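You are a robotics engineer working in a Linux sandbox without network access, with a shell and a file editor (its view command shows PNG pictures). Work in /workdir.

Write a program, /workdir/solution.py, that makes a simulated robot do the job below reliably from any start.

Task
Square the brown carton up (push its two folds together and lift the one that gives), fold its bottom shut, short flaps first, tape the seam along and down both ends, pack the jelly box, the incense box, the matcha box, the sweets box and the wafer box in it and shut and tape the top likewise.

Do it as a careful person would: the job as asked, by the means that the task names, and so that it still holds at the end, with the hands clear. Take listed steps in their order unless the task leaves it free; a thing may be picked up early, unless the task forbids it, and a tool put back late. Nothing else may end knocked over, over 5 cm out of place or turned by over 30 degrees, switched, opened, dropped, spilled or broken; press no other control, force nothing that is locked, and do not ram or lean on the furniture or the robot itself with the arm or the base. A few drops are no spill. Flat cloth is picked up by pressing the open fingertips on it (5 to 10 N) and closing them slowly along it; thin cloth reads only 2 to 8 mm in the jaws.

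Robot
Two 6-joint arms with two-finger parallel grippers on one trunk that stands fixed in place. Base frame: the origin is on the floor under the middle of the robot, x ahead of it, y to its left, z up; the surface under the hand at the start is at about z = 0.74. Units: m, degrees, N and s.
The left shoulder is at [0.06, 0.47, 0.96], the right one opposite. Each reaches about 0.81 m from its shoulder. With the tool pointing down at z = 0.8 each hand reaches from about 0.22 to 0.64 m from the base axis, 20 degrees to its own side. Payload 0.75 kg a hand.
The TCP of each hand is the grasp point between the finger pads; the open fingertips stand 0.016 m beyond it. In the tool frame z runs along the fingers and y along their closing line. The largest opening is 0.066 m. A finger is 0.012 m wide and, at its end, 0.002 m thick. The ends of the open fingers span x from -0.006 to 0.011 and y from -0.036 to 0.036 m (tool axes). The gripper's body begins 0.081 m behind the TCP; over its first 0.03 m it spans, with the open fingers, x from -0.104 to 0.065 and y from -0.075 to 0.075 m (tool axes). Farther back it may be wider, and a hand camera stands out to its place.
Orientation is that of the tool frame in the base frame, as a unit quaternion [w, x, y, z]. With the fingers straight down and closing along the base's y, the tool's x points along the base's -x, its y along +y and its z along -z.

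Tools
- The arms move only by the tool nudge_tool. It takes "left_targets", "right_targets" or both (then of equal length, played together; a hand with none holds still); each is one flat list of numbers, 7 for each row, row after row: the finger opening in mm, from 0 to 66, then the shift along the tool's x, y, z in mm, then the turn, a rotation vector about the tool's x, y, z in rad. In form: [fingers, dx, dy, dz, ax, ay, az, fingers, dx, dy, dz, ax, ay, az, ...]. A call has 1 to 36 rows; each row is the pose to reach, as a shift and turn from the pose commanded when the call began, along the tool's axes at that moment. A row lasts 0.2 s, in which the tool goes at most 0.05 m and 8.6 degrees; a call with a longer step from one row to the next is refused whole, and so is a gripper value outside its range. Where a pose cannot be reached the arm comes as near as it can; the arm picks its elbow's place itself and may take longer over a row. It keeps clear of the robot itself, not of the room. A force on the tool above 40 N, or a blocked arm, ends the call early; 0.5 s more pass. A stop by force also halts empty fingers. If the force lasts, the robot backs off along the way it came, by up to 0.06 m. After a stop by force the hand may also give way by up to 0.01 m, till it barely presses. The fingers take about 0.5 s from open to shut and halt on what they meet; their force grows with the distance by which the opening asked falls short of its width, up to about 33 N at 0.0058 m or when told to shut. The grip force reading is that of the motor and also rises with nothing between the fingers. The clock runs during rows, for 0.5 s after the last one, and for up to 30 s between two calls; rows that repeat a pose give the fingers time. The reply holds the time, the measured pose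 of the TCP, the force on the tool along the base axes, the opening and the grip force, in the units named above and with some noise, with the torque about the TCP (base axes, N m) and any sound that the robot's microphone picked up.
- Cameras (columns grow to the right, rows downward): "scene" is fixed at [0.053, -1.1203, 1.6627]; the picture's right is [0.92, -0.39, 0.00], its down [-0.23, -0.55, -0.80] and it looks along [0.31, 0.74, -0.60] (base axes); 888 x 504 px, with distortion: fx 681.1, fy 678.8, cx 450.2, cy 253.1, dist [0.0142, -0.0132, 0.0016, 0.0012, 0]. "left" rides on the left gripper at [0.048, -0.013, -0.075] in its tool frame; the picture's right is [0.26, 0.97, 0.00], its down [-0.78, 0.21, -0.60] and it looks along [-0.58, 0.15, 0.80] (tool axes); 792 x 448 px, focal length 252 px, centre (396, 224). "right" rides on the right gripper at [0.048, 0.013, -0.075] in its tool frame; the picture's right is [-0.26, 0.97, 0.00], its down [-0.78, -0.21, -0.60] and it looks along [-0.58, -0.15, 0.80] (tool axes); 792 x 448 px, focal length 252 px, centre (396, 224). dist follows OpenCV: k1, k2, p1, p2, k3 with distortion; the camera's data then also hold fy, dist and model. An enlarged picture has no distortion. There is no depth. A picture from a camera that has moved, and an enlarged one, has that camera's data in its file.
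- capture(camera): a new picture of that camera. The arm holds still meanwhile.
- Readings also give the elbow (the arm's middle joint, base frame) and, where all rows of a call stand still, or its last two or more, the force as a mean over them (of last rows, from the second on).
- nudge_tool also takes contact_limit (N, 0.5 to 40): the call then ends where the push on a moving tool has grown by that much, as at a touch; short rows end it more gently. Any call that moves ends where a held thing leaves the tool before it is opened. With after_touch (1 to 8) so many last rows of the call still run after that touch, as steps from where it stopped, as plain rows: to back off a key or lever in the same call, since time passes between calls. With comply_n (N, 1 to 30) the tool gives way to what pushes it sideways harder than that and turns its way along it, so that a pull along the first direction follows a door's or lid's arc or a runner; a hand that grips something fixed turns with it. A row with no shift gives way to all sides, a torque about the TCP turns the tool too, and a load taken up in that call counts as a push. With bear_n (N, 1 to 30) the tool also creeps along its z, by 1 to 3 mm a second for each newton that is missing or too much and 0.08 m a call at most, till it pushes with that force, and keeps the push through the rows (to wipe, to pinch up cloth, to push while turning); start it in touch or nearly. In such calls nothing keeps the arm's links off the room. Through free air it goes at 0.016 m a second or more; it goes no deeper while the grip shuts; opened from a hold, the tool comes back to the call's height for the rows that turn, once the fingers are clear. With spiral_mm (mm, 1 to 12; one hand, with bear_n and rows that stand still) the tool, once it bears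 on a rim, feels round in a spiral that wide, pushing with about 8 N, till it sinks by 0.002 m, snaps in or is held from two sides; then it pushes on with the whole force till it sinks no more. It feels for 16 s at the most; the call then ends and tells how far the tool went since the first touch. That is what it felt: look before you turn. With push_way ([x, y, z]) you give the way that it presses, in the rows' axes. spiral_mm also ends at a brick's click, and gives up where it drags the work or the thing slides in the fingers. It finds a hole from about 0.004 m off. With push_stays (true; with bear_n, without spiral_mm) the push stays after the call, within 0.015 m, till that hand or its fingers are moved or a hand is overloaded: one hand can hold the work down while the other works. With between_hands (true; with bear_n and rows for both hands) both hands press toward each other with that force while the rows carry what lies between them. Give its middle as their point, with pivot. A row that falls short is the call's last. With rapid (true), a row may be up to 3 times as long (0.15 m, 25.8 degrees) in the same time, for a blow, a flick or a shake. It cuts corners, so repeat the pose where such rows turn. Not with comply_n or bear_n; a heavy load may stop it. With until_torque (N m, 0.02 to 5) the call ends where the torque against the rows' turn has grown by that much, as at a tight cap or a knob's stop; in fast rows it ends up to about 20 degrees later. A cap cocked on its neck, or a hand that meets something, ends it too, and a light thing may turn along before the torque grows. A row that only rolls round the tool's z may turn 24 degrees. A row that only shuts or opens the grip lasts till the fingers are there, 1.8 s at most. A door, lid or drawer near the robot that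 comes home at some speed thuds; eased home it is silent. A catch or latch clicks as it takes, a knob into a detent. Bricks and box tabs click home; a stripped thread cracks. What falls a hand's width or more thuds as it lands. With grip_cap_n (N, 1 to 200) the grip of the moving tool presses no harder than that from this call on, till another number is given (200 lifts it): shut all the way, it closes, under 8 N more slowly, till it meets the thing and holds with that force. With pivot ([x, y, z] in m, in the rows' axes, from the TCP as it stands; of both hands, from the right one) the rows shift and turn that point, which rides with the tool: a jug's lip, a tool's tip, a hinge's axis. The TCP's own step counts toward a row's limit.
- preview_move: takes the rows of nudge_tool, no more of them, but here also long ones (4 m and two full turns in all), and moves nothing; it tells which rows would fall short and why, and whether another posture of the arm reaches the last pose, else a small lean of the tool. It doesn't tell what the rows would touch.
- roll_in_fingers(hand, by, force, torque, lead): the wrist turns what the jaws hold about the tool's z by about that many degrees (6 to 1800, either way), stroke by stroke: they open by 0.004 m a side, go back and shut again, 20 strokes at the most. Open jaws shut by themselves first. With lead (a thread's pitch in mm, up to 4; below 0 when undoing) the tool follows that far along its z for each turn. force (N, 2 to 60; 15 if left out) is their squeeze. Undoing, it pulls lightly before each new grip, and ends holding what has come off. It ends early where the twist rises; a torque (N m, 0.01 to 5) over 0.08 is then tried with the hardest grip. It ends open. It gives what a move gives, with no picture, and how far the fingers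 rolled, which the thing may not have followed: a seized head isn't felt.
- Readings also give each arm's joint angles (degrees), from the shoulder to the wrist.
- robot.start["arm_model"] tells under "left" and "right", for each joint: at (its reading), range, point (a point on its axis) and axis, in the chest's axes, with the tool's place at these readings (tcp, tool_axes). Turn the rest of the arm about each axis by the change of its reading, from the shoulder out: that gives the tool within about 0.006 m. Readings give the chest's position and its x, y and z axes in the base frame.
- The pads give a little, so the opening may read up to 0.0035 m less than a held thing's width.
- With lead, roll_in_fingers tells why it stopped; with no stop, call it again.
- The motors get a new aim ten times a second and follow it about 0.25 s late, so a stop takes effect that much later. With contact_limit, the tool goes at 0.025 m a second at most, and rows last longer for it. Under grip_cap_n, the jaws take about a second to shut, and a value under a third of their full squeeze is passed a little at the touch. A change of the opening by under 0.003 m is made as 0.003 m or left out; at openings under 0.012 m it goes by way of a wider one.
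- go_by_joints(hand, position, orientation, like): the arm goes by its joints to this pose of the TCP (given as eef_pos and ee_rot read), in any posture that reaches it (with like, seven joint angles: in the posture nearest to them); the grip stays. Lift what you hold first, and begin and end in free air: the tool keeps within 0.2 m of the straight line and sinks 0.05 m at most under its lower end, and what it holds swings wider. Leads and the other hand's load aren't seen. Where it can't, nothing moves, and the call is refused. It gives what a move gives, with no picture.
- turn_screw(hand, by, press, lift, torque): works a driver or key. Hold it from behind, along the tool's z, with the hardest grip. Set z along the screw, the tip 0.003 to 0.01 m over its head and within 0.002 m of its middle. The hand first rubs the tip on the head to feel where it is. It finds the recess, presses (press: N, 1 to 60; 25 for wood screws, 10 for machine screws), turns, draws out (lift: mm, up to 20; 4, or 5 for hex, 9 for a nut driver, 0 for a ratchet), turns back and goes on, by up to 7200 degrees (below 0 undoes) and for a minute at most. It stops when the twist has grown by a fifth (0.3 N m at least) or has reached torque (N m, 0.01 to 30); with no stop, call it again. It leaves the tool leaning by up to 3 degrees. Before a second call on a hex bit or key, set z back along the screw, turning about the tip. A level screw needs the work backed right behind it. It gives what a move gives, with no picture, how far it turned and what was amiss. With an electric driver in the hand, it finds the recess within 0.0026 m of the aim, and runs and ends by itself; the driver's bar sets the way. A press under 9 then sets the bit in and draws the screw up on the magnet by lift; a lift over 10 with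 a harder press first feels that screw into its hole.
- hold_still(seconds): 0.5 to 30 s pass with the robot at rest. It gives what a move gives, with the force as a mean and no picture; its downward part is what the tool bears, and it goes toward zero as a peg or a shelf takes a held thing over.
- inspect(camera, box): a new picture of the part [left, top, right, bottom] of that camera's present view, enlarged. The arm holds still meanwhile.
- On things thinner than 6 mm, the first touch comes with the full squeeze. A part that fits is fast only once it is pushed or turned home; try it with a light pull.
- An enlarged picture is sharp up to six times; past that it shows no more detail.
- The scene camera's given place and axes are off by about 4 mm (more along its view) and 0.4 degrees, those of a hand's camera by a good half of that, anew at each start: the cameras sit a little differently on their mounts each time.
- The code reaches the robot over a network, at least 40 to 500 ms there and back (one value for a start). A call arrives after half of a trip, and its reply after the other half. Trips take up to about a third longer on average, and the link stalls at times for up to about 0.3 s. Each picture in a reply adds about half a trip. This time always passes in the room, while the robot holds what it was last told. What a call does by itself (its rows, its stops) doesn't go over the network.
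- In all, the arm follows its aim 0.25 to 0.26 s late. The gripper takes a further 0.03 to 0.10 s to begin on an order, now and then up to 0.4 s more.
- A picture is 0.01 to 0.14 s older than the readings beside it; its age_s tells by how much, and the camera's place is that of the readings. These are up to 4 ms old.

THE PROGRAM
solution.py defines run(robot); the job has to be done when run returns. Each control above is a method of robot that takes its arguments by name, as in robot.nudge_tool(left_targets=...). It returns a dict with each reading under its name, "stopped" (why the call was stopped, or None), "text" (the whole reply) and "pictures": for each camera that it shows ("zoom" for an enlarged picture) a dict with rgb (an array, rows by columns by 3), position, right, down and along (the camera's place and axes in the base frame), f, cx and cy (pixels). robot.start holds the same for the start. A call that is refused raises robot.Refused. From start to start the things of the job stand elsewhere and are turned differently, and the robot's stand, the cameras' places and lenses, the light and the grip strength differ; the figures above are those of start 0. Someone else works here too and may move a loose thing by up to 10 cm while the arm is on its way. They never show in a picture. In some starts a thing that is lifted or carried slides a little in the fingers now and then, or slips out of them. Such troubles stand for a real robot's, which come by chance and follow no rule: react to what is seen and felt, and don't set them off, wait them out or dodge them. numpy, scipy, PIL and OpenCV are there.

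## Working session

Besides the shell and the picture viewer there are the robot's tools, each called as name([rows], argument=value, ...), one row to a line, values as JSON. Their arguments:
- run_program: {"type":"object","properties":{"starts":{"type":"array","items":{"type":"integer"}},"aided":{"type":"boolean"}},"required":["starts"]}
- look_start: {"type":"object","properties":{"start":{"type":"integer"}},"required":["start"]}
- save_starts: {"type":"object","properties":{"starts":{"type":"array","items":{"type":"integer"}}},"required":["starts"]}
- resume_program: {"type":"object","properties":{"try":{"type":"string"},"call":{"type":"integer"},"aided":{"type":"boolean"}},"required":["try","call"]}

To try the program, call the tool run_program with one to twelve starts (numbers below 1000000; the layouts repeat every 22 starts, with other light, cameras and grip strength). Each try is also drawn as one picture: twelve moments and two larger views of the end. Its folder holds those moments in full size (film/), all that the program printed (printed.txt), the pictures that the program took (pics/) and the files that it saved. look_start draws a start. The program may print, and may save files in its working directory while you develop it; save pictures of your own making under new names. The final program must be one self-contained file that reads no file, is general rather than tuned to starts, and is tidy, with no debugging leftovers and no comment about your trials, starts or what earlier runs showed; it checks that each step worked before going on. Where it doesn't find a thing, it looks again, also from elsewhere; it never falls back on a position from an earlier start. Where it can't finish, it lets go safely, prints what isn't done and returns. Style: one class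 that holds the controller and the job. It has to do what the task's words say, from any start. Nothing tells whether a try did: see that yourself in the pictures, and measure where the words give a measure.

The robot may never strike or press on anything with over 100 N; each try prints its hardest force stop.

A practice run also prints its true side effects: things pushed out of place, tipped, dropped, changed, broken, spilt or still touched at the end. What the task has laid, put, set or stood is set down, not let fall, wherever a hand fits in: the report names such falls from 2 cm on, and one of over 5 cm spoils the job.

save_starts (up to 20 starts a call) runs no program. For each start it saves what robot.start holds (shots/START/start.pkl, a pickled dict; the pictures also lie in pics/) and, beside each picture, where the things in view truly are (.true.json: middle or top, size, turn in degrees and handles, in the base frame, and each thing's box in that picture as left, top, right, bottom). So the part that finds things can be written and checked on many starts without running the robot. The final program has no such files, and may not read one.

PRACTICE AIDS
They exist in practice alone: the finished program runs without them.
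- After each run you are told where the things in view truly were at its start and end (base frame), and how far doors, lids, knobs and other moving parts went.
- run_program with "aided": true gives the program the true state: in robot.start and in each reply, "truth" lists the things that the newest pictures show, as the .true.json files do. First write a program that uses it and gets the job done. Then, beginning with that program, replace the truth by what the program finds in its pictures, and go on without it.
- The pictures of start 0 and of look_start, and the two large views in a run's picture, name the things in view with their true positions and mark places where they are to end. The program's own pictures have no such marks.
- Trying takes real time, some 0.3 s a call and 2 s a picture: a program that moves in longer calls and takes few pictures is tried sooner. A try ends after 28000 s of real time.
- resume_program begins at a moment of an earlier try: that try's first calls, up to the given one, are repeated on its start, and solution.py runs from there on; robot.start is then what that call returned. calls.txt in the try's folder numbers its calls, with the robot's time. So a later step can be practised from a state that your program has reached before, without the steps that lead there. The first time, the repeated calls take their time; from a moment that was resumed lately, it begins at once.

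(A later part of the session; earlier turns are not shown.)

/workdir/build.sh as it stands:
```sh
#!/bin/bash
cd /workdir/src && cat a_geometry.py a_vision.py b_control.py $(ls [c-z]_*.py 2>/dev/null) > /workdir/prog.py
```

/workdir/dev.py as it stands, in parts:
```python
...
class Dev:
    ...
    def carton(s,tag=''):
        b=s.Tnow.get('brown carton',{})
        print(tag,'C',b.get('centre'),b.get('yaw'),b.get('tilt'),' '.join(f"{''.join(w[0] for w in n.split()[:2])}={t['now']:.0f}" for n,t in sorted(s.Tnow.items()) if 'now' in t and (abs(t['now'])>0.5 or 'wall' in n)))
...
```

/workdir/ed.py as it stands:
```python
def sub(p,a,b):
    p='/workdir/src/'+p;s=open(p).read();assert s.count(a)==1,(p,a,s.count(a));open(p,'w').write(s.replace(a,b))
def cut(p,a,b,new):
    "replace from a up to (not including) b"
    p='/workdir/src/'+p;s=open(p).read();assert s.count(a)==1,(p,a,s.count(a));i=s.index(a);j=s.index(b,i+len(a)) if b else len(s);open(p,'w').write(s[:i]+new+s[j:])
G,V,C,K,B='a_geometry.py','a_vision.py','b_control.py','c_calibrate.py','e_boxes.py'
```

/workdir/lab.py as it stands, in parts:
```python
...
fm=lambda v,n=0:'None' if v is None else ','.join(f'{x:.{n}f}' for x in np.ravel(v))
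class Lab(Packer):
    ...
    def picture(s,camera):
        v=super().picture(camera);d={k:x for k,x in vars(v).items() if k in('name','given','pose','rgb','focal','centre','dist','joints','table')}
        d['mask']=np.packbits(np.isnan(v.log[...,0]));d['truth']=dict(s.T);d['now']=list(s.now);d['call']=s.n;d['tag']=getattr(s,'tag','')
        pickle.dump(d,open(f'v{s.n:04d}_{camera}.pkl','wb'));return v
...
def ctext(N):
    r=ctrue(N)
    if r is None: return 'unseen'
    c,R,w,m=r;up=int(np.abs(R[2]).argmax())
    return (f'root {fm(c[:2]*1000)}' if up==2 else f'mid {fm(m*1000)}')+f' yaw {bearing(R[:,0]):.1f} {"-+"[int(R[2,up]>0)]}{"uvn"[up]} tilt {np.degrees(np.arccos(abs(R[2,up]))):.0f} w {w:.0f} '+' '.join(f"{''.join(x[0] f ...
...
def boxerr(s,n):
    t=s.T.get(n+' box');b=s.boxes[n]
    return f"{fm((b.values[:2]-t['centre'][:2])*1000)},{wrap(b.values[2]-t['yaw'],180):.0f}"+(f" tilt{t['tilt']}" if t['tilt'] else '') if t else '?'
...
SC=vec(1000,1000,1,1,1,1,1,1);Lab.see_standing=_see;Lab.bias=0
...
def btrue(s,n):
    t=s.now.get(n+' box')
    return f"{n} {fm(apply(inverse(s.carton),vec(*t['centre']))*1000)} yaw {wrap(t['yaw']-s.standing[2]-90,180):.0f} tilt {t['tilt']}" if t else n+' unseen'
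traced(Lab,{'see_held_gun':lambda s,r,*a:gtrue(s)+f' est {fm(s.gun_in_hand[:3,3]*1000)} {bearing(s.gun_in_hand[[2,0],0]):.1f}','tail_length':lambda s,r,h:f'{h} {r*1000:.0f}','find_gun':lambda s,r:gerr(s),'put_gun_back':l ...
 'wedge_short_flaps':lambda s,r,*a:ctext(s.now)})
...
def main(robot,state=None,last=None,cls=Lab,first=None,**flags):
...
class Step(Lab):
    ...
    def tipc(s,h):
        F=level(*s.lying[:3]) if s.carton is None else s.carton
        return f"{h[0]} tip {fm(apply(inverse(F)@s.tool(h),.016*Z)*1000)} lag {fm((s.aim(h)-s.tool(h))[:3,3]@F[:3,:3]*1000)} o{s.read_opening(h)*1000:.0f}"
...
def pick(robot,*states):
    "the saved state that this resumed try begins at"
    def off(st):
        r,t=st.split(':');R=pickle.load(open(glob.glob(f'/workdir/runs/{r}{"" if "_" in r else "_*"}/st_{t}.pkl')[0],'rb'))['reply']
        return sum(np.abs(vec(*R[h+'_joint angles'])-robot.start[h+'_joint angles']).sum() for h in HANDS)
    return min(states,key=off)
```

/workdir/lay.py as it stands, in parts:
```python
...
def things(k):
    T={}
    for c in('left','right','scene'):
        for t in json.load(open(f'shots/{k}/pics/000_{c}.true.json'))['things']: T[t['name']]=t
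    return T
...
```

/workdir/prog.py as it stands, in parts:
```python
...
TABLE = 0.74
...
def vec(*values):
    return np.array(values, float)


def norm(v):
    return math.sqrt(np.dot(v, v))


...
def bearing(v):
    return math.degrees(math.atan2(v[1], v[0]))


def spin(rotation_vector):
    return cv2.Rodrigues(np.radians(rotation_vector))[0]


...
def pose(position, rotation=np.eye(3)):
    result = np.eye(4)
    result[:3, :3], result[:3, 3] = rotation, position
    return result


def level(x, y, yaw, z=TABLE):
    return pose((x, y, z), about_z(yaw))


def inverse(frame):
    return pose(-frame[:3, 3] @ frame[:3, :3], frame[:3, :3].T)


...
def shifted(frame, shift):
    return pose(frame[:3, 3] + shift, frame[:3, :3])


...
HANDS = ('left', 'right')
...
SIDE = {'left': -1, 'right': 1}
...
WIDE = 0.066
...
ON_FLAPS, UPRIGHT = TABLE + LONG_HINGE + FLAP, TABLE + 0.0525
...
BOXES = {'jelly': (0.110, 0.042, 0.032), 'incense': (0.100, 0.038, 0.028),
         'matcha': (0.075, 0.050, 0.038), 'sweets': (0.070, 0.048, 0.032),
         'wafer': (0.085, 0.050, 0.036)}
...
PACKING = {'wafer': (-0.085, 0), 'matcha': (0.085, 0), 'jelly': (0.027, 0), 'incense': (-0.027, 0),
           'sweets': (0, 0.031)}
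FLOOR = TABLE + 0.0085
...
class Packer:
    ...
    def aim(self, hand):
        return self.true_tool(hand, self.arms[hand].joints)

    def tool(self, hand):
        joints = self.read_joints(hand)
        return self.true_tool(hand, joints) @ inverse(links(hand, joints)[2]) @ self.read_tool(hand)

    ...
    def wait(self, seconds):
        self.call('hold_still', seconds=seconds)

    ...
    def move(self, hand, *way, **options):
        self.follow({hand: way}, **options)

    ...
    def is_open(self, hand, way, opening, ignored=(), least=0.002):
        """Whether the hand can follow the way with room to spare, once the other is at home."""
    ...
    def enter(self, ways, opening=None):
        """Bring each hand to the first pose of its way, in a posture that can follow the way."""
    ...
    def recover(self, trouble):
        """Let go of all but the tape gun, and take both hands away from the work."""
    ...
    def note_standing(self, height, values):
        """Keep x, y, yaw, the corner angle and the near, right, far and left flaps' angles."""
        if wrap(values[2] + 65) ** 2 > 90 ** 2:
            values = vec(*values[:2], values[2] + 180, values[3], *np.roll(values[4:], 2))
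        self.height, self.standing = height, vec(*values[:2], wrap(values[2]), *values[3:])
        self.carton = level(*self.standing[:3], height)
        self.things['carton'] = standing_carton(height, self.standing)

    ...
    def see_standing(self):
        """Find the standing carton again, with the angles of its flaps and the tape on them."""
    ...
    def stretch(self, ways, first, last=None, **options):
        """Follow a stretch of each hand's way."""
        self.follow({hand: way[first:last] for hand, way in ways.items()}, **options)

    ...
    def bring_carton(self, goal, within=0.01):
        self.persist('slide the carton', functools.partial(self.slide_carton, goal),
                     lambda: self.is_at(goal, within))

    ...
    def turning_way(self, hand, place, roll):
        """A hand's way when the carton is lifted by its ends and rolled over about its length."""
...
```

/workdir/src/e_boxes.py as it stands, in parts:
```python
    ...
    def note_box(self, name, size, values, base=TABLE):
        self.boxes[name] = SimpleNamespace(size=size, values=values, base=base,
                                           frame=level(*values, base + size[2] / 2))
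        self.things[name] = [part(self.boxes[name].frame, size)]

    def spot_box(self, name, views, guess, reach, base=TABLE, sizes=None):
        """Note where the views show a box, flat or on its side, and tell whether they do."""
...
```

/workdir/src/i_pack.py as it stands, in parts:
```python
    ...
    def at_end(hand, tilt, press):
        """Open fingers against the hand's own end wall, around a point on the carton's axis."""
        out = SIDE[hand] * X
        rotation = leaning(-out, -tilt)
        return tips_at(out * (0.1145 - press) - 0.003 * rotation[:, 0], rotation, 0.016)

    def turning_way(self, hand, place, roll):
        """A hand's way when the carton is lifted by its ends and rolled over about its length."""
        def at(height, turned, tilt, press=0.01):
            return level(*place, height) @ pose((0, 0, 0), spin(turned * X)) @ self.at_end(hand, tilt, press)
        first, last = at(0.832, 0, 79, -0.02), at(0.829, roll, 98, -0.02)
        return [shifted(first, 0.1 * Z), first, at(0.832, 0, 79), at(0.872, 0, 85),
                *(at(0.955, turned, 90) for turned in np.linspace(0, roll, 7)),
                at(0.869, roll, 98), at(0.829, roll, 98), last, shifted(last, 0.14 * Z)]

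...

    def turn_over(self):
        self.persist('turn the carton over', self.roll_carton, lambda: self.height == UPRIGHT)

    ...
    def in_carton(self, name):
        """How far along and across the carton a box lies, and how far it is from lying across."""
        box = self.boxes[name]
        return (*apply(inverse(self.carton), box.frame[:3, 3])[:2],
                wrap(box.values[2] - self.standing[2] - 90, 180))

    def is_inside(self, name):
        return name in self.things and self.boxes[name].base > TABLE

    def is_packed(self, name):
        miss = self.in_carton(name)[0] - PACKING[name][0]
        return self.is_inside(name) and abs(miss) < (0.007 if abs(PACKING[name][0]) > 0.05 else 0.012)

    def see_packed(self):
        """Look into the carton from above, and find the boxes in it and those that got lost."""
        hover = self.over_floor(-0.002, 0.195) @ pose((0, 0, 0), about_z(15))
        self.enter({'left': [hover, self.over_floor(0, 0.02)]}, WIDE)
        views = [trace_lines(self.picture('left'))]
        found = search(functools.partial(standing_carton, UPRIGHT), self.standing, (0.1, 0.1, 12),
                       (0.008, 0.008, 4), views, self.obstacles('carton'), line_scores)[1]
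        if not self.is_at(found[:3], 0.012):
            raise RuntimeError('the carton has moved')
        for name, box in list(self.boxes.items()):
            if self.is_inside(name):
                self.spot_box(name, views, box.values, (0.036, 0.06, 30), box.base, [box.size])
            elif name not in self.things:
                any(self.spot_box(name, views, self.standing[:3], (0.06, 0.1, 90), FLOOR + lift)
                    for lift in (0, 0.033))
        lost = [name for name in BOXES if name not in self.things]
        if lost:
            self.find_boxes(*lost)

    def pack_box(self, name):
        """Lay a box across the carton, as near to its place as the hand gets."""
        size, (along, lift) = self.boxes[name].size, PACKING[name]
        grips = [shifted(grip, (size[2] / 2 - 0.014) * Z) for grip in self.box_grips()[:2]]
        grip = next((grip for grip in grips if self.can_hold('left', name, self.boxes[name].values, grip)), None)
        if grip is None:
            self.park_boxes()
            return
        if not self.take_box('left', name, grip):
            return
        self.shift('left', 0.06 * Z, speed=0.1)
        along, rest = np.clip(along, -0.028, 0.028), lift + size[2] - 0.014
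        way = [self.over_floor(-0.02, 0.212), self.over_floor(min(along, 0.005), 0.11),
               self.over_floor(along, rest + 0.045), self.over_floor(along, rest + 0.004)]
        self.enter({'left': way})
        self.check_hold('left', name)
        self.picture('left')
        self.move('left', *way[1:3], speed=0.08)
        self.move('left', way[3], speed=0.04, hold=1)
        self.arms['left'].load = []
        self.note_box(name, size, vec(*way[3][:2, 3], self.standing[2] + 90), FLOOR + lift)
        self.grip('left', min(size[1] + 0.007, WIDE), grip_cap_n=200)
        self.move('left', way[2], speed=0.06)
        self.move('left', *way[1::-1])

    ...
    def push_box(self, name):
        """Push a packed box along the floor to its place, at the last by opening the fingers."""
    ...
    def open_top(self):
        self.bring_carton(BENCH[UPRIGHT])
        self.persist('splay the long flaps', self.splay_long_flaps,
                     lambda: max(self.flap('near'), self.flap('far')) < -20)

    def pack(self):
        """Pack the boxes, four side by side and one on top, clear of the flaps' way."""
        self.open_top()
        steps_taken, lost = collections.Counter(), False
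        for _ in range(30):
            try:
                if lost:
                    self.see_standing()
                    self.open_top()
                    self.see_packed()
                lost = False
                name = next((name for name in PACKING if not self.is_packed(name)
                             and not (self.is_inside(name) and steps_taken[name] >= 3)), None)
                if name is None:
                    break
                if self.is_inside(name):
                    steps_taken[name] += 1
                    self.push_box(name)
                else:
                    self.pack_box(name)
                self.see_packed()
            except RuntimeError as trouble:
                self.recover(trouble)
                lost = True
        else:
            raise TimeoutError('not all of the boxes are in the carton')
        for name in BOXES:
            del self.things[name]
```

resume_program(try="087_start2", call=295, aided=true)

```text
start 2: the program ran to its end; ended at 1031 s after 26 calls; force stops 0; side effects: none; picture: runs/095_start2/film.png
truly, at the start (base frame, m): brown carton middle [0.406, -0.371, 0.742], turned -95.0 degrees; jelly box middle [0.28, -0.028, 0.756], turned -134.0 degrees; brown carton inside top [0.361, -0.367, 0.818], turned -95.0 degrees; incense box middle [0.587, -0.158, 0.754], turned -89.0 degrees; matcha box middle [0.398, -0.061, 0.759], turned 103.0 degrees; sweets box middle [0.378, 0.094, 0.756], turned 37.0 degrees; wafer box middle [0.319, -0.172, 0.758], turned -79.0 degrees; brown carton front bottom flap middle [0.317, -0.363, 0.742], turned to 0.0 degrees (shut 90.0, open 0.0); brown carton left bottom flap middle [0.324, -0.329, 0.748], turned to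 0.0 degrees (shut 90.0, open 0.0); brown carton left wall middle [0.408, -0.336, 0.748], turned to 2.0 degrees (shut 90.0, open 0.0); brown carton back bottom flap middle [0.305, -0.513, 0.751], turned to 0.0 degrees (shut 90.0, open 0.0); brown carton back wall middle [0.394, -0.52, 0.751], turned to 178.0 degrees (shut 90.0, open 0.0); brown carton right bottom flap middle [0.306, -0.548, 0.744], turned to -0.0 degrees (shut 90.0, open 0.0); brown carton right wall middle [0.391, -0.555, 0.744], turned to 2.0 degrees (shut 90.0, open 0.0); brown carton front top flap middle [0.494, -0.378, 0.742], turned to 0.0 degrees (shut 90.0, open 0.0); brown carton left top flap middle [0.493, -0.342, 0.748], turned to 0.0 degrees (shut 90.0, open 0.0)
truly, at the end (base frame, m): brown carton middle [0.455, -0.151, 0.866], turned 91.0 degrees; jelly box middle [0.363, 0.214, 0.756], turned -90.0 degrees; brown carton inside top [0.378, -0.152, 0.911], turned 91.0 degrees; incense box middle [0.499, 0.215, 0.754], turned -90.0 degrees; matcha box middle [0.432, 0.21, 0.759], turned -90.0 degrees; sweets box middle [0.296, 0.213, 0.756], turned 90.0 degrees; wafer box middle [0.569, 0.214, 0.758], turned -90.0 degrees; brown carton right wall middle [0.376, -0.039, 0.866], turned to 89.0 degrees (shut 90.0, open 0.0); brown carton left wall middle [0.379, -0.263, 0.866], turned to 89.0 degrees (shut 90.0, open 0.0); brown carton left top flap middle [0.379, -0.263, 0.782], turned to 0.0 degrees (shut 90.0, open 0.0); brown carton right top flap middle [0.376, -0.039, 0.782], turned to -0.0 degrees (shut 90.0, open 0.0); brown carton right bottom flap middle [0.376, -0.077, 0.913], turned to 90.0 degrees (shut 90.0, open 0.0); brown carton left bottom flap middle [0.38, -0.225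, 0.913], turned to 90.0 degrees (shut 90.0, open 0.0); brown carton back wall middle [0.301, -0.151, 0.866], turned to 91.0 degrees (shut 90.0, open 0.0); brown carton back bottom flap middle [0.339, -0.15, 0.917], turned to 89.9 degrees (shut 90.0, open 0.0); brown carton front bottom flap middle [0.417, -0.152, 0.917], turned to 90.3 degrees (shut 90.0, open 0.0)
truly, parts that move: brown carton front bottom flap turns from 90 (shut) to 0 (open) degrees: 0 at the start, 0 to 90.3 on the way, 90.3 at the end; brown carton left bottom flap turns from 90 (shut) to 0 (open) degrees: 0 at the start, 0 to 131.9 on the way, 90 at the end; brown carton left wall turns from 90 (shut) to 0 (open) degrees: 2 at the start, 2 to 135 on the way, 89 at the end; brown carton back bottom flap turns from 90 (shut) to 0 (open) degrees: 0 at the start, -0.7 to 90.4 on the way, 89.9 at the end; brown carton back wall turns from 90 (shut) to 0 (open) degrees: 178 at the start, 45 to 178 on the way, 91 at the end; brown carton right bottom flap turns from 90 (shut) to 0 (open) degrees: -0 at the start, -0 to 131.9 on the way, 90 at the end; brown carton right wall turns from 90 (shut) to 0 (open) degrees: 2 at the start, 2 to 135 on the way, 89 at the end; brown carton front top flap turns from 90 (shut) to 0 (open) degrees: 0 at the start, -1.2 to 4.9 on the way, 2.3 at the end
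Not done: turning the carton over | troubles 0 cpu 13
```

```bash
cd /workdir && cut -c1-150 runs/095*/log.txt | sed 's/ w [0-9]* .*//'
```

```text
#305 true 371,-148,-89,89,90,90,90,90 err 2,-3,0,-0,-2,-2,-2,-2 score 150 taped 
[turn call 308 t=1007]
 309 l tip -135,1,-36 F -7,-7,7 o66 r tip 135,-0,-37 F -1,-8,6 o66 | mid 371,-148,866 yaw 91.2 -v tilt 0
 310 l tip -114,8,-36 F -35,-13,12 o66 r tip 118,7,-38 F 24,7,-2 o66 | mid 379,-151,866 yaw 90.8 -v tilt 0
 311 l tip -116,8,15 F 9,8,-10 o66 r tip 119,8,12 F 1,10,-9 o66 | mid 378,-151,866 yaw 90.8 -v tilt 0
 312 l tip -115,7,75 F 9,9,-7 o66 r tip 119,9,71 F -0,9,-8 o66 | mid 378,-151,866 yaw 90.8 -v tilt 0
 313 l tip -116,7,87 F 8,10,-7 o66 r tip 119,7,84 F -0,10,-7 o66 | mid 378,-151,866 yaw 90.8 -v tilt 0
 314 l tip -116,6,87 F 9,8,-6 o66 r tip 119,6,86 F 2,10,-7 o66 | mid 378,-151,866 yaw 90.8 -v tilt 0
 315 l tip -116,4,89 F 6,7,-8 o66 r tip 119,6,87 F 1,7,-8 o66 | mid 378,-151,866 yaw 90.8 -v tilt 0
 316 l tip -116,4,90 F 3,4,-8 o66 r tip 119,6,89 F 2,2,-8 o66 | mid 378,-151,866 yaw 90.8 -v tilt 0
 317 l tip -115,4,91 F -3,-2,-7 o66 r tip 119,7,90 F 0,-3,-6 o66 | mid 378,-151,866 yaw 90.8 -v tilt 0
 318 l tip -116,8,94 F -1,-4,-5 o66 r tip 119,8,91 F 0,-2,-4 o66 | mid 378,-151,866 yaw 90.8 -v tilt 0
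 319 l tip -116,9,50 F -9,-8,4 o66 r tip 118,8,43 F 0,-9,5 o66 | mid 378,-151,866 yaw 90.8 -v tilt 0
 320 l tip -114,8,-8 F -7,-8,7 o66 r tip 117,9,-14 F 1,-7,6 o66 | mid 378,-151,866 yaw 90.8 -v tilt 0
 321 l tip -114,8,-27 F -8,-8,7 o66 r tip 117,7,-34 F 0,-8,7 o66 | mid 378,-151,866 yaw 90.8 -v tilt 0
x
Not done: turning the carton over
```

```bash
cd /workdir && ls runs/095*/ | head -20; grep -E "^ *(30[89]|31[012])\b" runs/095*/calls.txt | cut -c1-420; cat runs/095*/printed.txt | head
```

```text
calls.txt
film
film.png
log.txt
pics
printed.txt
solution.py
st_turn.pkl
v0303_left.pkl
v0305_right.pkl
308 1007.4 s nudge_tool
309 1009.6 s nudge_tool
310 1011.2 s nudge_tool
311 1013.5 s nudge_tool
312 1015.4 s nudge_tool
Not done: turning the carton over | troubles 0 cpu 13
```

```bash
cd /workdir && cat > solution.py <<'E'
import sys;sys.path.insert(0,'/workdir')
from lab import *
def run(robot):
    s=Step(robot,'095:turn');s.on=1;s.chunk=5
    ways={h:s.turning_way(h,s.standing[:3],-180) for h in HANDS}
    s.stretch(ways,1,2);s.stretch(ways,2,3,speed=.04);print(s.reply['text'][:900])
    s.wait(1);print(*[s.tipc(h) for h in HANDS],fm(s.reply['left_ft_force']),fm(s.reply['right_ft_force']))
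    s.stretch(ways,3,4,speed=.06);print(s.reply['text'][:300]);print(*[s.tipc(h) for h in HANDS])
E
```

```text
(no output)
```

resume_program(try="095_start2", call=308, aided=true)

```text
start 2: the program ran to its end; ended at 1014 s after 4 calls; force stops 0; side effects: gift carton right is still touched; gift carton left is still touched; picture: runs/096_start2/film.png
truly, at the start (base frame, m): brown carton middle [0.406, -0.371, 0.742], turned -95.0 degrees; jelly box middle [0.28, -0.028, 0.756], turned -134.0 degrees; brown carton inside top [0.361, -0.367, 0.818], turned -95.0 degrees; incense box middle [0.587, -0.158, 0.754], turned -89.0 degrees; matcha box middle [0.398, -0.061, 0.759], turned 103.0 degrees; sweets box middle [0.378, 0.094, 0.756], turned 37.0 degrees; wafer box middle [0.319, -0.172, 0.758], turned -79.0 degrees; brown carton front bottom flap middle [0.317, -0.363, 0.742], turned to 0.0 degrees (shut 90.0, open 0.0); brown carton left bottom flap middle [0.324, -0.329, 0.748], turned to 0.0 degrees (shut 90.0, open 0.0); brown carton left wall middle [0.408, -0.336, 0.748], turned to 2.0 degrees (shut 90.0, open 0.0); brown carton back bottom flap middle [0.305, -0.513, 0.751], turned to 0.0 degrees (shut 90.0, open 0.0); brown carton back wall middle [0.394, -0.52, 0.751], turned to 178.0 degrees (shut 90.0, open 0.0); brown carton right bottom flap middle [0.306, -0.548, 0.744], turned to -0.0 degrees (shut 90.0, open 0.0); brown carton right wall middle [0.391, -0.555, 0.744], turned to 2.0 degrees (shut 90.0, open 0.0); brown carton front top flap middle [0.494, -0.378, 0.742], turned to 0.0 degrees (shut 90.0, open 0.0); brown carton left top flap middle [0.493, -0.342, 0.748], turned to 0.0 degrees (shut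 90.0, open 0.0)
truly, at the end (base frame, m): brown carton middle [0.455, -0.147, 0.897], turned 91.0 degrees; jelly box middle [0.363, 0.214, 0.756], turned -90.0 degrees; brown carton inside top [0.378, -0.145, 0.942], turned 91.0 degrees; sweets box middle [0.296, 0.213, 0.756], turned 90.0 degrees; brown carton right wall middle [0.376, -0.036, 0.889], turned to 89.0 degrees (shut 90.0, open 0.0); brown carton left wall middle [0.379, -0.259, 0.905], turned to 89.0 degrees (shut 90.0, open 0.0); brown carton left top flap middle [0.379, -0.265, 0.821], turned to 0.0 degrees (shut 90.0, open 0.0); brown carton right top flap middle [0.376, -0.042, 0.804], turned to -0.0 degrees (shut 90.0, open 0.0); brown carton right bottom flap middle [0.376, -0.07, 0.938], turned to 90.0 degrees (shut 90.0, open 0.0); brown carton left bottom flap middle [0.38, -0.217, 0.949], turned to 90.0 degrees (shut 90.0, open 0.0); brown carton back wall middle [0.301, -0.147, 0.897], turned to 91.0 degrees (shut 90.0, open 0.0); brown carton front top flap middle [0.454, -0.154, 0.808], turned to 1.3 degrees (shut 90.0, open 0.0); brown carton back bottom flap middle [0.339, -0.143, 0.948], turned to 89.9 degrees (shut 90.0, open 0.0); brown carton front bottom flap middle [0.417, -0.144, 0.947], turned to 90.3 degrees (shut 90.0, open 0.0); brown carton back top flap middle [0.3, -0.154, 0.809], turned to -1.3 degrees (shut 90.0, open 0.0); leaflet middle [0.747, -0.348, 0.873], turned -93.0 degrees
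truly, parts that move: brown carton front bottom flap turns from 90 (shut) to 0 (open) degrees: 0 at the start, 0 to 90.3 on the way, 90.3 at the end; brown carton left bottom flap turns from 90 (shut) to 0 (open) degrees: 0 at the start, 0 to 90 on the way, 90 at the end; brown carton left wall turns from 90 (shut) to 0 (open) degrees: 2 at the start, 2 to 89 on the way, 89 at the end; brown carton back bottom flap turns from 90 (shut) to 0 (open) degrees: 0 at the start, 0 to 89.9 on the way, 89.9 at the end; brown carton back wall turns from 90 (shut) to 0 (open) degrees: 178 at the start, 91 to 178 on the way, 91 at the end; brown carton right bottom flap turns from 90 (shut) to 0 (open) degrees: -0 at the start, -0 to 90 on the way, 90 at the end; brown carton right wall turns from 90 (shut) to 0 (open) degrees: 2 at the start, 2 to 89 on the way, 89 at the end; brown carton front top flap turns from 90 (shut) to 0 (open) degrees: 0 at the start, 0 to 2.6 on the way, 1.3 at the end
 309 l tip -136,1,-35 F -7,-8,6 o66 r tip 135,-0,-36 F -0,-8,6 o66 | mid 371,-148,866 yaw 91.2 -v tilt 0 w 89 bb=90 fb=90 lb=90 rb=90
 310 l tip -114,7,-36 F -35,-13,12 o66 r tip 118,7,-38 F 25,7,-2 o66 | mid 378,-151,866 yaw 91.0 -v tilt 0 w 89 fb=90 lb=90 rb=90
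clock: 1010.8
left_eef_pos: [0.3677, -0.0196, 0.8293]
left_ee_rot: [0.451, 0.557, -0.537, 0.445]
left_ft_force: [-14.3, 34.4, 11.9]
left_moment: [-0.58, 0.25, -0.94]
left_opening: 0.0661
left_grip_force: 0.6
left_joint angles: [43.9, 47.1, 0.0, 99.9, -56.1, -57.3, -151.1]
left_elbow: [0.248, 0.2899, 1.1211]
right_eef_pos: [0.3987, -0.2906, 0.8329]
right_ee_rot: [-0.42, 0.55, 0.537, 0.483]
right_ft_force: [7.2, -25.0, -1.9]
right_moment: [0.44, 0.14, 1.23]
right_opening: 0.0655
right_grip_force: 0.1
right_joint angles: [-2.9, 39.0, 0.0, 123.9, -91.4, -79.6, -166.0]
right_elbow: [0.295, -0.4819, 1.1559]
left joints allow a turn about the tool's z of: [20.0, -320.0]
right joints allow a turn about the tool's z of: [340.0, 0.0]
chest position: [-0.0003, -0.0001, 0.96]
chest axes: [[1.0, 0.0, 0.0002], [0.0, 1.0, 0.0], [-0.0002, 0.0, 1.0]]
l tip -114,9,-36 lag 9,-9,-1 o66 r tip 118,7,-38 lag -13,-7,1 o66 -12,34,12 7,-25,-2
 312 l tip -115,6,-15 F -5,10,-13 o66 r tip 115,6,1 F 17,8,-9 o66 | mid 377,-147,897 yaw 90.8 -v tilt 4 w 89 bb=90 lb=90 rb=90
clock: 1014.3
left_eef_pos: [0.3667, -0.0188, 0.8497]
left_ee_rot: [0.472, 0.542, -0.52, 0.462]
left_ft_force: [9.6, 5.7, -12.7]
left_moment: [0.26, -0.13, -0.47]
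left_opening: 0.0661
left_grip_force: 0.4
left_joint angles: [43.7, 45.8, 0.0, 100.9, -54.4, -60.9, -151.5]
left_elbow: [0.246, 0.2929, 1
l tip -115,6,-15 lag 10,-6,17 o66 r tip 115,6,1 lag -10,-5,1 o66
```

```bash
cd /workdir && cat > e1.py <<'E'
from ed import *
F='i_pack.py'
cut(F,"    def turning_way(self","    def turn_over",'''    def turning_way(self, hand, place, press=0.006):
        """A hand's way when the carton is lifted by its ends and rolled over about its length."""
        def at(height, turned, tilt, depth=press):
            return level(*place, height) @ pose((0, 0, 0), spin(turned * X)) @ self.at_end(hand, tilt, depth)
        first, last = at(0.832, 0, 79, -0.02), at(0.829, -180, 98, -0.02)
        return [shifted(first, 0.1 * Z), first, at(0.832, 0, 79), at(0.872, 0, 85),
                *(at(0.955, turned, 90) for turned in np.linspace(0, -180, 7)),
                at(0.869, -180, 98), at(0.829, -180, 98), last, shifted(last, 0.14 * Z)]

    def squeeze(self):
        """By how much, together, the carton's ends keep the hands from where they aim."""
        return sum((self.tool(hand) - self.aim(hand))[:3, 3] @ self.carton[:3, 0] * SIDE[hand]
                   for hand in HANDS)

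    def roll_carton(self):
        """Roll the carton from its open flaps onto its taped bottom, under an even squeeze."""
        places = [vec(x, y, -90) for y in (-0.09, -0.11, -0.13, -0.15) for x in (0.37, 0.39)]
        self.bring_carton(next((place for place in places if all(
            self.is_open(hand, self.turning_way(hand, place), WIDE, ['carton']) for hand in HANDS)),
            places[-1]))
        place, press = self.standing[:3], 0.006
        ways = {hand: self.turning_way(hand, place) for hand in HANDS}
        self.enter(ways, WIDE)
        self.stretch(ways, 1, 2)
        for first, last in ((2, 3), (2, 3), (2, 3), (3, 4), (4, 5), (5, 7), (7, 9), (9, 11), (11, 13)):
            ways = {hand: self.turning_way(hand, place, press) for hand in HANDS}
            self.stretch(ways, first, last, speed=0.05, turn=35)
            press += 0.4 * (0.015 - self.squeeze())
            if press > 0.02:
                raise RuntimeError('the carton is not between the hands')
        self.note_standing(UPRIGHT, vec(*place, 90, 0, 0, 0, 0))
        self.stretch(ways, 13, 14, speed=0.04)
        self.stretch(ways, 14)

''')
E
python3 e1.py; ./build.sh
cat > solution.py <<'E'
import sys;sys.path.insert(0,'/workdir')
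from lab import *
class T(Lab):
    def squeeze(s):
        r=super().squeeze();print(f'sq {r*1000:.0f}',*[Step.tipc(s,h)+' F'+fm(vec(*s.reply[h+'_ft_force'])@s.carton[:3,:3]) for h in HANDS],ctext(s.now)[:38]);return r
def run(robot):
    main(robot,pick(robot,'095:turn','087_start10:taped'),'over',cls=T,first='over')
E
```

```text
(no output)
```

resume_program(try="095_start2", call=308, aided=true)

```text
start 2: the program ran to its end; ended at 1068 s after 21 calls; force stops 0; side effects: none; picture: runs/097_start2/film.png
truly, at the start (base frame, m): brown carton middle [0.406, -0.371, 0.742], turned -95.0 degrees; jelly box middle [0.28, -0.028, 0.756], turned -134.0 degrees; brown carton inside top [0.361, -0.367, 0.818], turned -95.0 degrees; incense box middle [0.587, -0.158, 0.754], turned -89.0 degrees; matcha box middle [0.398, -0.061, 0.759], turned 103.0 degrees; sweets box middle [0.378, 0.094, 0.756], turned 37.0 degrees; wafer box middle [0.319, -0.172, 0.758], turned -79.0 degrees; brown carton front bottom flap middle [0.317, -0.363, 0.742], turned to 0.0 degrees (shut 90.0, open 0.0); brown carton left bottom flap middle [0.324, -0.329, 0.748], turned to 0.0 degrees (shut 90.0, open 0.0); brown carton left wall middle [0.408, -0.336, 0.748], turned to 2.0 degrees (shut 90.0, open 0.0); brown carton back bottom flap middle [0.305, -0.513, 0.751], turned to 0.0 degrees (shut 90.0, open 0.0); brown carton back wall middle [0.394, -0.52, 0.751], turned to 178.0 degrees (shut 90.0, open 0.0); brown carton right bottom flap middle [0.306, -0.548, 0.744], turned to -0.0 degrees (shut 90.0, open 0.0); brown carton right wall middle [0.391, -0.555, 0.744], turned to 2.0 degrees (shut 90.0, open 0.0); brown carton front top flap middle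 [0.494, -0.378, 0.742], turned to 0.0 degrees (shut 90.0, open 0.0); brown carton left top flap middle [0.493, -0.342, 0.748], turned to 0.0 degrees (shut 90.0, open 0.0)
truly, at the end (base frame, m): brown carton middle [0.297, -0.151, 0.792], turned 91.0 degrees; jelly box middle [0.363, 0.214, 0.756], turned -90.0 degrees; incense box middle [0.499, 0.215, 0.754], turned -90.0 degrees; matcha box middle [0.432, 0.21, 0.759], turned -90.0 degrees; sweets box middle [0.296, 0.213, 0.756], turned 90.0 degrees; wafer box middle [0.569, 0.214, 0.758], turned -90.0 degrees; brown carton left top flap middle [0.377, -0.26, 0.877], turned to 0.0 degrees (shut 90.0, open 0.0); brown carton left wall middle [0.377, -0.26, 0.793], turned to 89.0 degrees (shut 90.0, open 0.0); brown carton front top flap middle [0.298, -0.151, 0.881], turned to 1.4 degrees (shut 90.0, open 0.0); red tape gun middle [0.352, -0.738, 0.769], turned -13.0 degrees; brown carton back top flap middle [0.452, -0.145, 0.882], turned to -1.4 degrees (shut 90.0, open 0.0); brown carton left bottom flap middle [0.375, -0.222, 0.746], turned to 89.9 degrees (shut 90.0, open 0.0); brown carton back wall middle [0.451, -0.145, 0.793], turned to 91.0 degrees (shut 90.0, open 0.0)
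truly, parts that move: brown carton front bottom flap turns from 90 (shut) to 0 (open) degrees: 0 at the start, 0 to 90.3 on the way, 90.2 at the end; brown carton left bottom flap turns from 90 (shut) to 0 (open) degrees: 0 at the start, 0 to 90 on the way, 89.9 at the end; brown carton left wall turns from 90 (shut) to 0 (open) degrees: 2 at the start, 2 to 89.1 on the way, 89 at the end; brown carton back bottom flap turns from 90 (shut) to 0 (open) degrees: 0 at the start, 0 to 89.9 on the way, 89.9 at the end; brown carton back wall turns from 90 (shut) to 0 (open) degrees: 178 at the start, 91 to 178 on the way, 91 at the end; brown carton right bottom flap turns from 90 (shut) to 0 (open) degrees: -0 at the start, -0 to 90 on the way, 89.9 at the end; brown carton right wall turns from 90 (shut) to 0 (open) degrees: 2 at the start, 2 to 89 on the way, 89 at the end; brown carton front top flap turns from 90 (shut) to 0 (open) degrees: 0 at the start, 0 to 2.2 on the way, 1.4 at the end
The carton is packed and taped. | troubles 0 cpu 7
```

```bash
cd /workdir && cut -c1-170 runs/097*/log.txt
```

```text
sq 14 l tip -115,3,-36 lag 6,-3,-2 o66 F-28,-12,11 r tip 117,5,-37 lag -8,-4,-0 o66 F17,5,1 mid 375,-150,866 yaw 91.5 -v tilt 0 w 
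sq 15 l tip -115,4,-36 lag 6,-4,-1 o66 F-28,-10,11 r tip 117,5,-37 lag -9,-5,-0 o66 F17,4,0 mid 376,-150,866 yaw 91.3 -v tilt 0 w 
sq 15 l tip -114,5,-36 lag 6,-5,-1 o66 F-30,-12,12 r tip 117,5,-37 lag -9,-5,-0 o66 F16,5,1 mid 376,-150,866 yaw 91.1 -v tilt 0 w 
sq 14 l tip -115,3,-10 lag 6,-3,13 o66 F1,8,-12 r tip 115,5,1 lag -7,-4,2 o66 F10,8,-10 mid 375,-148,898 yaw 91.4 -v tilt 3 w 
sq 14 l tip -113,5,79 lag 6,-5,7 o66 F-1,10,-8 r tip 116,6,83 lag -8,-5,2 o66 F11,9,-9 mid 377,-149,984 yaw 91.1 -v tilt 1 w 
sq 14 l tip -112,5,87 lag 5,-7,-0 o66 F-5,6,-5 r tip 116,5,84 lag -9,-7,3 o66 F14,12,-12 root 446,-150 yaw 91.6 +n tilt 29 w 89
sq 15 l tip -113,7,88 lag 7,-9,2 o66 F-8,4,-4 r tip 115,0,85 lag -8,-3,5 o66 F12,3,-11 root 367,-150 yaw 90.9 +n tilt 31 w 89
sq 16 l tip -114,9,89 lag 8,-9,3 o66 F-19,-6,-1 r tip 114,4,90 lag -8,-4,2 o66 F13,-5,-6 mid 377,-148,918 yaw 91.3 +v tilt 1 w 
sq 16 l tip -115,9,-37 lag 8,-8,2 o66 F-24,-8,9 r tip 114,2,-35 lag -8,-2,0 o66 F14,-10,7 mid 376,-148,793 yaw 91.1 +v tilt 0 w 
#326 true 374,-148,-89,91,1,0,-1,-0 err 1,-1,-0,-0,0,-0,1,1 score 229  
[over call 326 t=1044]
The carton is packed and taped.
```

```bash
cd /workdir && sed -i 's/press += 0.4 \* (0.015 - self.squeeze())/press += 0.4 * (0.013 - self.squeeze())/; s/place, press = self.standing\[:3\], 0.006/place, press = self.standing[:3], 0.005/' src/i_pack.py; ./build.sh; sed -n '/over call/,/packed call/p' runs/087_start10/log.txt | cut -c1-330 | sed 's/| mid.*est/| est/'; sed -n 1,125p src/e_boxes.py
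```

```text
[over call 352 t=1021]
#362 true 353,-3,-89,92,1,0,-1,-0 err 2,1,0,0,-0,1,0,-1 score 496  
#371 true 352,-6,-91,92,-32,0,-32,-0 err 2,1,0,-0,2,1,1,-0 score 511  
#388 see_packed wafer -26,-11,-28 yaw -1 tilt 6 e1,-0,1 tilt6 | est 354,-5,-91,92,-30,1,-31,-0
#404 see_packed wafer -86,-9,-27 yaw 1 tilt 0 e1,1,1 | est 354,-5,-91,92,-30,1,-31,-0
#421 see_packed matcha 28,-11,-27 yaw -0 tilt 7 e2,4,0 tilt7; wafer -86,-9,-27 yaw 1 tilt 0 e1,1,1 | est 354,-5,-91,92,-30,1,-31,-0
#437 see_packed matcha 88,-9,-26 yaw 3 tilt 0 e1,2,-0; wafer -80,-14,-27 yaw 3 tilt 0 e0,1,1 | est 354,-5,-91,92,-30,1,-31,-0
#454 see_packed jelly 27,-11,-30 yaw -0 tilt 6 e2,4,1 tilt6; matcha 88,-9,-26 yaw 3 tilt 0 e1,2,-0; wafer -80,-14,-27 yaw 3 tilt 0 e0,1,1 | est 354,-5,-91,92,-30,1,-31,-0
#470 see_packed jelly 27,-11,-30 yaw -0 tilt 6 e2,4,0 tilt6; incense -24,-7,-32 yaw -0 tilt 7 e1,-0,0 tilt7; matcha 88,-10,-26 yaw 3 tilt 0 e3,-8,-0; wafer -82,-15,-27 yaw 3 tilt 0 e1,1,-0 | est 354,-5,-91,92,-30,1,-31,-0
#486 see_packed jelly 28,-10,-30 yaw -0 tilt 6 e1,4,0 tilt6; incense -24,-7,-32 yaw -0 tilt 7 e1,-0,0 tilt7; matcha 88,-9,-26 yaw 3 tilt 0 e2,2,-0; wafer -82,-15,-27 yaw 3 tilt 0 e1,1,-0 | est 354,-5,-91,92,-30,1,-31,-0
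#503 see_packed jelly 28,-10,-30 yaw -0 tilt 6 e1,4,1 tilt6; incense -24,-7,-32 yaw -0 tilt 7 e1,-0,0 tilt7; matcha 88,-9,-26 yaw 3 tilt 0 e4,-5,-15; sweets -0,-12,-0 yaw 1 tilt 5 e0,3,1 tilt5; wafer -82,-15,-27 yaw 3 tilt 0 e1,1,-0 | est 354,-5,-91,92,-30,1,-31,-0
#519 see_packed jelly 25,-11,-30 yaw 1 tilt 6 e2,3,-0 tilt6; incense -20,-7,-33 yaw 3 tilt 6 e1,4,-3 tilt6; matcha 85,-8,-26 yaw 2 tilt 0 e3,-0,-14; sweets -26,-20,-2 yaw 2 tilt 6 e1,-0,0 tilt6; wafer -83,-22,-27 yaw 2 tilt 0 e1,1,1 | est 354,-5,-91,92,-30,1,-31,-0
#535 see_packed jelly 25,-11,-30 yaw 1 tilt 6 e2,4,-0 tilt6; incense -19,-6,-33 yaw 3 tilt 6 e2,8,-10 tilt6; matcha 85,-8,-26 yaw 2 tilt 0 e5,5,-10; sweets -22,-18,-2 yaw 2 tilt 6 e-0,0,1 tilt6; wafer -83,-22,-27 yaw 2 tilt 0 e1,1,1 | est 354,-5,-91,92,-30,1,-31,-0
#551 see_packed jelly 25,-11,-30 yaw 1 tilt 6 e2,3,0 tilt6; incense -19,-6,-33 yaw 3 tilt 6 e2,9,-11 tilt6; matcha 85,-8,-26 yaw 2 tilt 0 e1,-8,0; sweets -20,-17,-2 yaw 1 tilt 6 e-0,0,1 tilt6; wafer -83,-22,-27 yaw 2 tilt 0 e1,1,1 | est 354,-5,-91,92,-30,1,-31,-0
#567 see_packed jelly 26,-11,-30 yaw 1 tilt 6 e2,3,0 tilt6; incense -19,-6,-33 yaw 3 tilt 6 e2,7,-9 tilt6; matcha 85,-8,-26 yaw 2 tilt 0 e2,-8,1; sweets -19,-17,-2 yaw 1 tilt 6 e0,0,1 tilt6; wafer -83,-22,-27 yaw 2 tilt 0 e1,1,1 | est 354,-5,-91,92,-30,1,-31,-0
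[packed call 567 t=1455]

    # ------------------------------------------------------------ the boxes on the table

    def note_box(self, name, size, values, base=TABLE):
        self.boxes[name] = SimpleNamespace(size=size, values=values, base=base,
                                           frame=level(*values, base + size[2] / 2))
        self.things[name] = [part(self.boxes[name].frame, size)]

    def spot_box(self, name, views, guess, reach, base=TABLE, sizes=None):
        """Note where the views show a box, flat or on its side, and tell whether they do."""
        length, width, height = BOXES[name]
        others, options = self.obstacles(name, 'room'), []
        for size in sizes or ((length, width, height), (length, height, width)):
            model = functools.partial(lying_box, name, size, base=base)
            found = locate(model, guess, reach, views, others)
            apart = distance(outline_points(model(found.values), 3), others) > -0.008
            least_score, least_tried = (0.3, 25) if base == TABLE else (0.1, 18)
            least_share = 0.4 if reach[0] < 0.05 and size == self.boxes[name].size else 0.55
            if apart and found.score > least_score and found.tried > least_tried and found.share > least_share:
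                options.append((found.share - 0.15 * (size[2] > size[1]), size, found.values))
                if found.share > 0.8:
                    break
        if options:
            self.note_box(name, *max(options, key=lambda option: option[0])[1:], base)
        return bool(options)

    def find_boxes(self, *names):
        """Search the table for these boxes, from one place after another."""
        missing = list(names)
        self.go_home(*HANDS, posture=ASIDE)
        for name in names:
            self.things.pop(name, None)
        targets = [vec(x, y, TABLE) for x, y in ((0.45, 0.08), (0.55, -0.1), (0.33, 0.1), (0.55, 0.2))]
        for view in self.overviews(*targets):
            for name in tuple(missing):
                if self.spot_box(name, [view], vec(0.48, 0, 0), (0.28, 0.42, 90)):
                    missing.remove(name)
            if not missing:
                return
        raise RuntimeError(f'the {missing[0]} box was not found')

    def review_boxes(self, hand, name):
        """Look at a box and its neighbours from close by, and tell whether it was still there."""
        view, place = self.picture(hand), self.boxes[name].values
        for other, box in list(self.boxes.items()):
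            if other != name and other in self.things and norm((box.values - place)[:2]) < 0.13:
                self.spot_box(other, [view], box.values, (0.012, 0.012, 0), box.base, [box.size])
        there = self.spot_box(name, [view], place, (0.036, 0.036, 30))
        if not there:
            self.find_boxes(name)
        return there

    @staticmethod
    def box_grips():
        """Tool poses that take a box by its long sides, in its frame, the plainest first."""
        leans = sorted(itertools.product((0, 12, -12, 24, -24, 35, 45), (0, 5, -5)),
                       key=lambda lean: abs(lean[0]) + 6 * abs(lean[1]))
        return [tips_at(0.002 * Z, about_z(turn) @ spin(roll * X) @ leaning(X, tilt), 0.012)
                for tilt, roll in leans for turn in (0, 180)]

    @staticmethod
    def box_way(tool):
        """The way to a tool pose at a box, from where the camera sees it well."""
        return [shifted(tool, 0.09 * unit(0.5 * Z - tool[:3, 2])), tool]

    def jaws_for(self, name):
        return min(self.boxes[name].size[1] + 0.016, WIDE)

    def can_hold(self, hand, name, values, grip):
        """Whether the hand can come to a box that lies at x, y, yaw and lift it."""
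        tool = level(*values, self.boxes[name].frame[2, 3]) @ grip
        return self.is_open(hand, self.box_way(tool) + [shifted(tool, 0.07 * Z)],
                            self.jaws_for(name), (name,))

    def room_at(self, name, values):
        """How far a box would lie from the other things at x, y, yaw."""
        return distance(outline_points(lying_box(name, self.boxes[name].size, values), 5), self.obstacles(name))

    def is_vacant(self, name, values):
        return self.room_at(name, values) > 0.01

    def plan_shift(self, name, hands, places):
        """A hand, a grip and one of the places, so that the box can be carried there."""
        for hand in hands:
            held = list(itertools.islice((grip for grip in self.box_grips() if self.can_hold(
                hand, name, self.boxes[name].values, grip)), 8))
            for grip, place, turn in itertools.product(held, places, (0, 180)):
                if self.can_hold(hand, name, place + (0, 0, turn), grip):
                    return functools.partial(self.shift_box, name, hand, grip, place + (0, 0, turn))
        return None

    def plan_direct(self, name):
        return self.is_vacant(name, SLOTS[name]) and self.plan_shift(name, ['left'], [SLOTS[name]])

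    def plan_relay(self, name):
        """Carry a box to a free place at which the left hand takes it from straight above."""
        place = self.boxes[name].values
        if place[1] < 0.12 and (not self.is_vacant(name, SLOTS[name]) or self.plan_direct(name)):
            return None
        stops = [vec(x, y, yaw) for x, y in ((0.35, 0.02), (0.39, 0.03), (0.32, -0.01), (0.33, 0.06),
                                             (0.42, 0.06), (0.38, 0.09), (0.46, 0.09))
                 for yaw in (-50, 55, 0, 90, 25, -25)]
        return self.plan_shift(name, HANDS, [
            stop for stop in stops if self.is_vacant(name, stop)
            and any(self.can_hold('left', name, stop, grip) for grip in self.box_grips()[:2])])

    def rake_ways(self, hand, name, tilt, pull):
        """An opening, and ways on which the upper finger presses on a box and draws it along."""
        box = self.boxes[name]
        out = unit((box.frame[:3, 3] - SHOULDER[hand]) * (1, 1, 0))
        opening = min((box.size[2] - 0.011) / sin(tilt), 0.05)
        shares = np.abs(out @ box.frame[:3, :2]) + 1e-6
        edge = (np.divide(box.size[:2], 2) / shares).min() + 0.006 * shares.min() / shares.max()
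        tip = (box.frame[:3, 3] + Z * (box.size[2] / 2 - 0.005)
               + out * min(opening * cos(tilt) - 0.004 - edge, 0.006))
        middle = tip - (out * cos(tilt) + Z * sin(tilt)) * opening / 2
        rotations = [axes(out * sin(tilt) - Z * cos(tilt), side * cross(Z, out)) for side in (1, -1)]
        tools = [tips_at(middle - 0.003 * turn[:, 0], turn, 0.016) for turn in rotations]
        return opening, [[shifted(tool, by) for by in (0.065 * Z - 0.05 * out, 0.02 * Z - 0.008 * out,
                                                       0 * Z, pull, pull + 0.065 * Z - 0.02 * out)]
                         for tool in tools]

    def can_take(self, name, values):
        return any(self.can_hold(hand, name, values, grip) for hand in HANDS for grip in self.box_grips())
```

```bash
cd /workdir && sed -n '/def take_box/,/def shift_box/p' src/e_boxes.py; sed -n '/def park_boxes/,$p' src/e_boxes.py
```

```text
    def take_box(self, hand, name, grip):
        """Grip a box unless it has moved. A steep hand looks at it on the way down."""
        self.go_home(OTHER[hand])
        steep, planned = grip[2, 2] < -cos(30), self.boxes[name].frame
        if not steep and not self.is_unmoved(hand, name):
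            return False
        way = self.box_way(self.boxes[name].frame @ grip)
        self.enter({hand: way + [shifted(way[-1], 0.07 * Z)]}, self.jaws_for(name))
        for station in (1, 3):
            if steep and not (self.review_boxes(hand, name)
                              and steps(planned, self.boxes[name].frame, 0.012, 9) == 1):
                return False
            self.move(hand, between(*self.box_way(self.boxes[name].frame @ grip), 4)[station],
                      speed=0.08, hold=1)
        self.grip(hand, 0, grip_cap_n=8)
        self.check_hold(hand, name)
        del self.things[name]
        self.arms[hand].load = [part(inverse(grip), self.boxes[name].size)]
        self.arms[hand].origin = self.aim(hand)
        return True

    def check_hold(self, hand, name):
        if not -0.008 < self.read_opening(hand) - self.boxes[name].size[1] < 0.008:
            raise RuntimeError(f'the {name} box is not in the fingers')

    def leave_box(self, hand, name, place):
        self.arms[hand].load = []
        self.note_box(name, self.boxes[name].size, place)
        self.grip(hand, self.jaws_for(name), grip_cap_n=200)
        self.move(hand, self.box_way(self.aim(hand))[0])
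        if self.aim(hand)[2, 2] < -cos(30):
            self.review_boxes(hand, name)
        else:
            self.is_unmoved(hand, name)

    def shift_box(self, name, hand, grip, place):
    def park_boxes(self):
        """Set the boxes side by side, out of the carton's way and within easy reach."""
        failures = collections.Counter()
        for _ in range(30):
            names = sorted((name for name in BOXES if not (self.is_inside(name) or self.is_parked(name))),
                           key=lambda name: norm(self.boxes[name].frame[:3, 3] - SHOULDER['left']))
            if not names:
                return
            try:
                self.plan_parking(names, failures)()
            except RuntimeError as trouble:
                self.recover(trouble)
                self.find_boxes(*(name for name in BOXES if not self.is_inside(name)))
        raise RuntimeError('the boxes could not be set aside')
```

```bash
cd /workdir && cat > e1.py <<'E'
from ed import *
F='i_pack.py'
cut(F,"    def is_packed(self, name):","    def see_packed",'''    def is_packed(self, name):
        (along, _, askew), (goal, lift) = self.in_carton(name), PACKING[name]
        return (abs(self.boxes[name].base - FLOOR - lift) < 0.007 and name in self.things
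                and abs(along - goal) < (0.008 if abs(goal) > 0.05 else 0.012) and abs(askew) < 15)

    def can_push(self, name):
        (along, _, askew), goal = self.in_carton(name), PACKING[name][0]
        return self.is_inside(name) and abs(goal) > 0.05 and along * np.sign(goal) > 0.01 and abs(askew) < 30

''')
sub(F,'''    def see_packed(self):
        """Look into the carton from above, and find the boxes in it and those that got lost."""''','''    def see_packed(self, names):
        """Look into the carton from above for these boxes, and on the table for the lost ones."""''')
cut(F,"        for name, box in list(self.boxes.items()):\n            if self.is_inside(name):","        lost = [",'''        for name in names:
            box = self.boxes[name]
            if self.is_inside(name) and not self.spot_box(name, views, box.values, (0.036, 0.06, 30),
                                                          box.base, [box.size]):
                del self.things[name]
            if name not in self.things:
                any(self.spot_box(name, views, self.standing[:3], (0.06, 0.1, 90), FLOOR + lift)
                    for lift in (0, 0.033))
''')
sub(F,"        self.picture('left')\n        self.move('left', *way[1:3]","        self.move('left', *way[1:3]")
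cut(F,"    def pack(self):","",'''    def find_packed_carton(self):
        """Find the carton again and bring it back to the bench, with the boxes that are in it."""
        inside = {name: inverse(self.carton) @ self.boxes[name].frame
                  for name in BOXES if self.is_inside(name)}
        for name in inside:
            del self.things[name]
        try:
            self.see_standing()
            self.open_top()
        finally:
            for name, frame in inside.items():
                frame, box = self.carton @ frame, self.boxes[name]
                self.note_box(name, box.size, vec(*frame[:2, 3], bearing(frame[:, 0])), box.base)

    def pack(self):
        """Pack the boxes, four side by side and one on top, clear of the flaps' way."""
        self.open_top()
        names, retouches, lost = list(PACKING), 0, False
        for _ in range(30):
            try:
                if lost:
                    self.find_packed_carton()
                elif self.can_push(names[0]):
                    self.push_box(names[0])
                else:
                    self.pack_box(names[0])
                self.see_packed(names)
                lost, retouches = False, retouches + self.is_inside(names[0])
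            except RuntimeError as trouble:
                self.recover(trouble)
                lost = True
            while not lost and (self.is_packed(names[0]) or self.is_inside(names[0]) and retouches > 3):
                names, retouches = names[1:], 0
                if not names:
                    self.things = {name: shape for name, shape in self.things.items() if name not in BOXES}
                    return
        raise TimeoutError('not all of the boxes are in the carton')
''')
sub(B,"        there = self.spot_box(name, [view], place, (0.036, 0.036, 30))","        there = self.spot_box(name, [view], place, (0.036, 0.036, 30), self.boxes[name].base)")
sub(B,"            if other != name and other in self.things and norm((box.values - place)[:2]) < 0.13:","            if other != name and other in self.things and box.base == TABLE and norm((box.values - place)[:2]) < 0.13:")
sub('../lab.py',"'see_packed':lambda s,r:'; '.join(btrue(s,k)+' e'+boxerr(s,k) for k in BOXES if s.boxes[k].base>TABLE)+' | '+ctext(s.now)+' est '+fm(s.standing*SC),","'see_packed':lambda s,r,N:'; '.join(btrue(s,k)+(' e'+boxerr(s,k))*(k in N) for k in BOXES if s.boxes[k].base>TABLE and(k==N[0] or N==['sweets']))+' | '+ctext(s.now)[:32],")
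E
python3 e1.py; ./build.sh; grep -n "def find_boxes" -A3 src/e_boxes.py >/dev/null; python3 -c "import prog"
cat > solution.py <<'E'
import sys;sys.path.insert(0,'/workdir')
from lab import *
def run(robot): main(robot)
E
```

```text
(no output)
```

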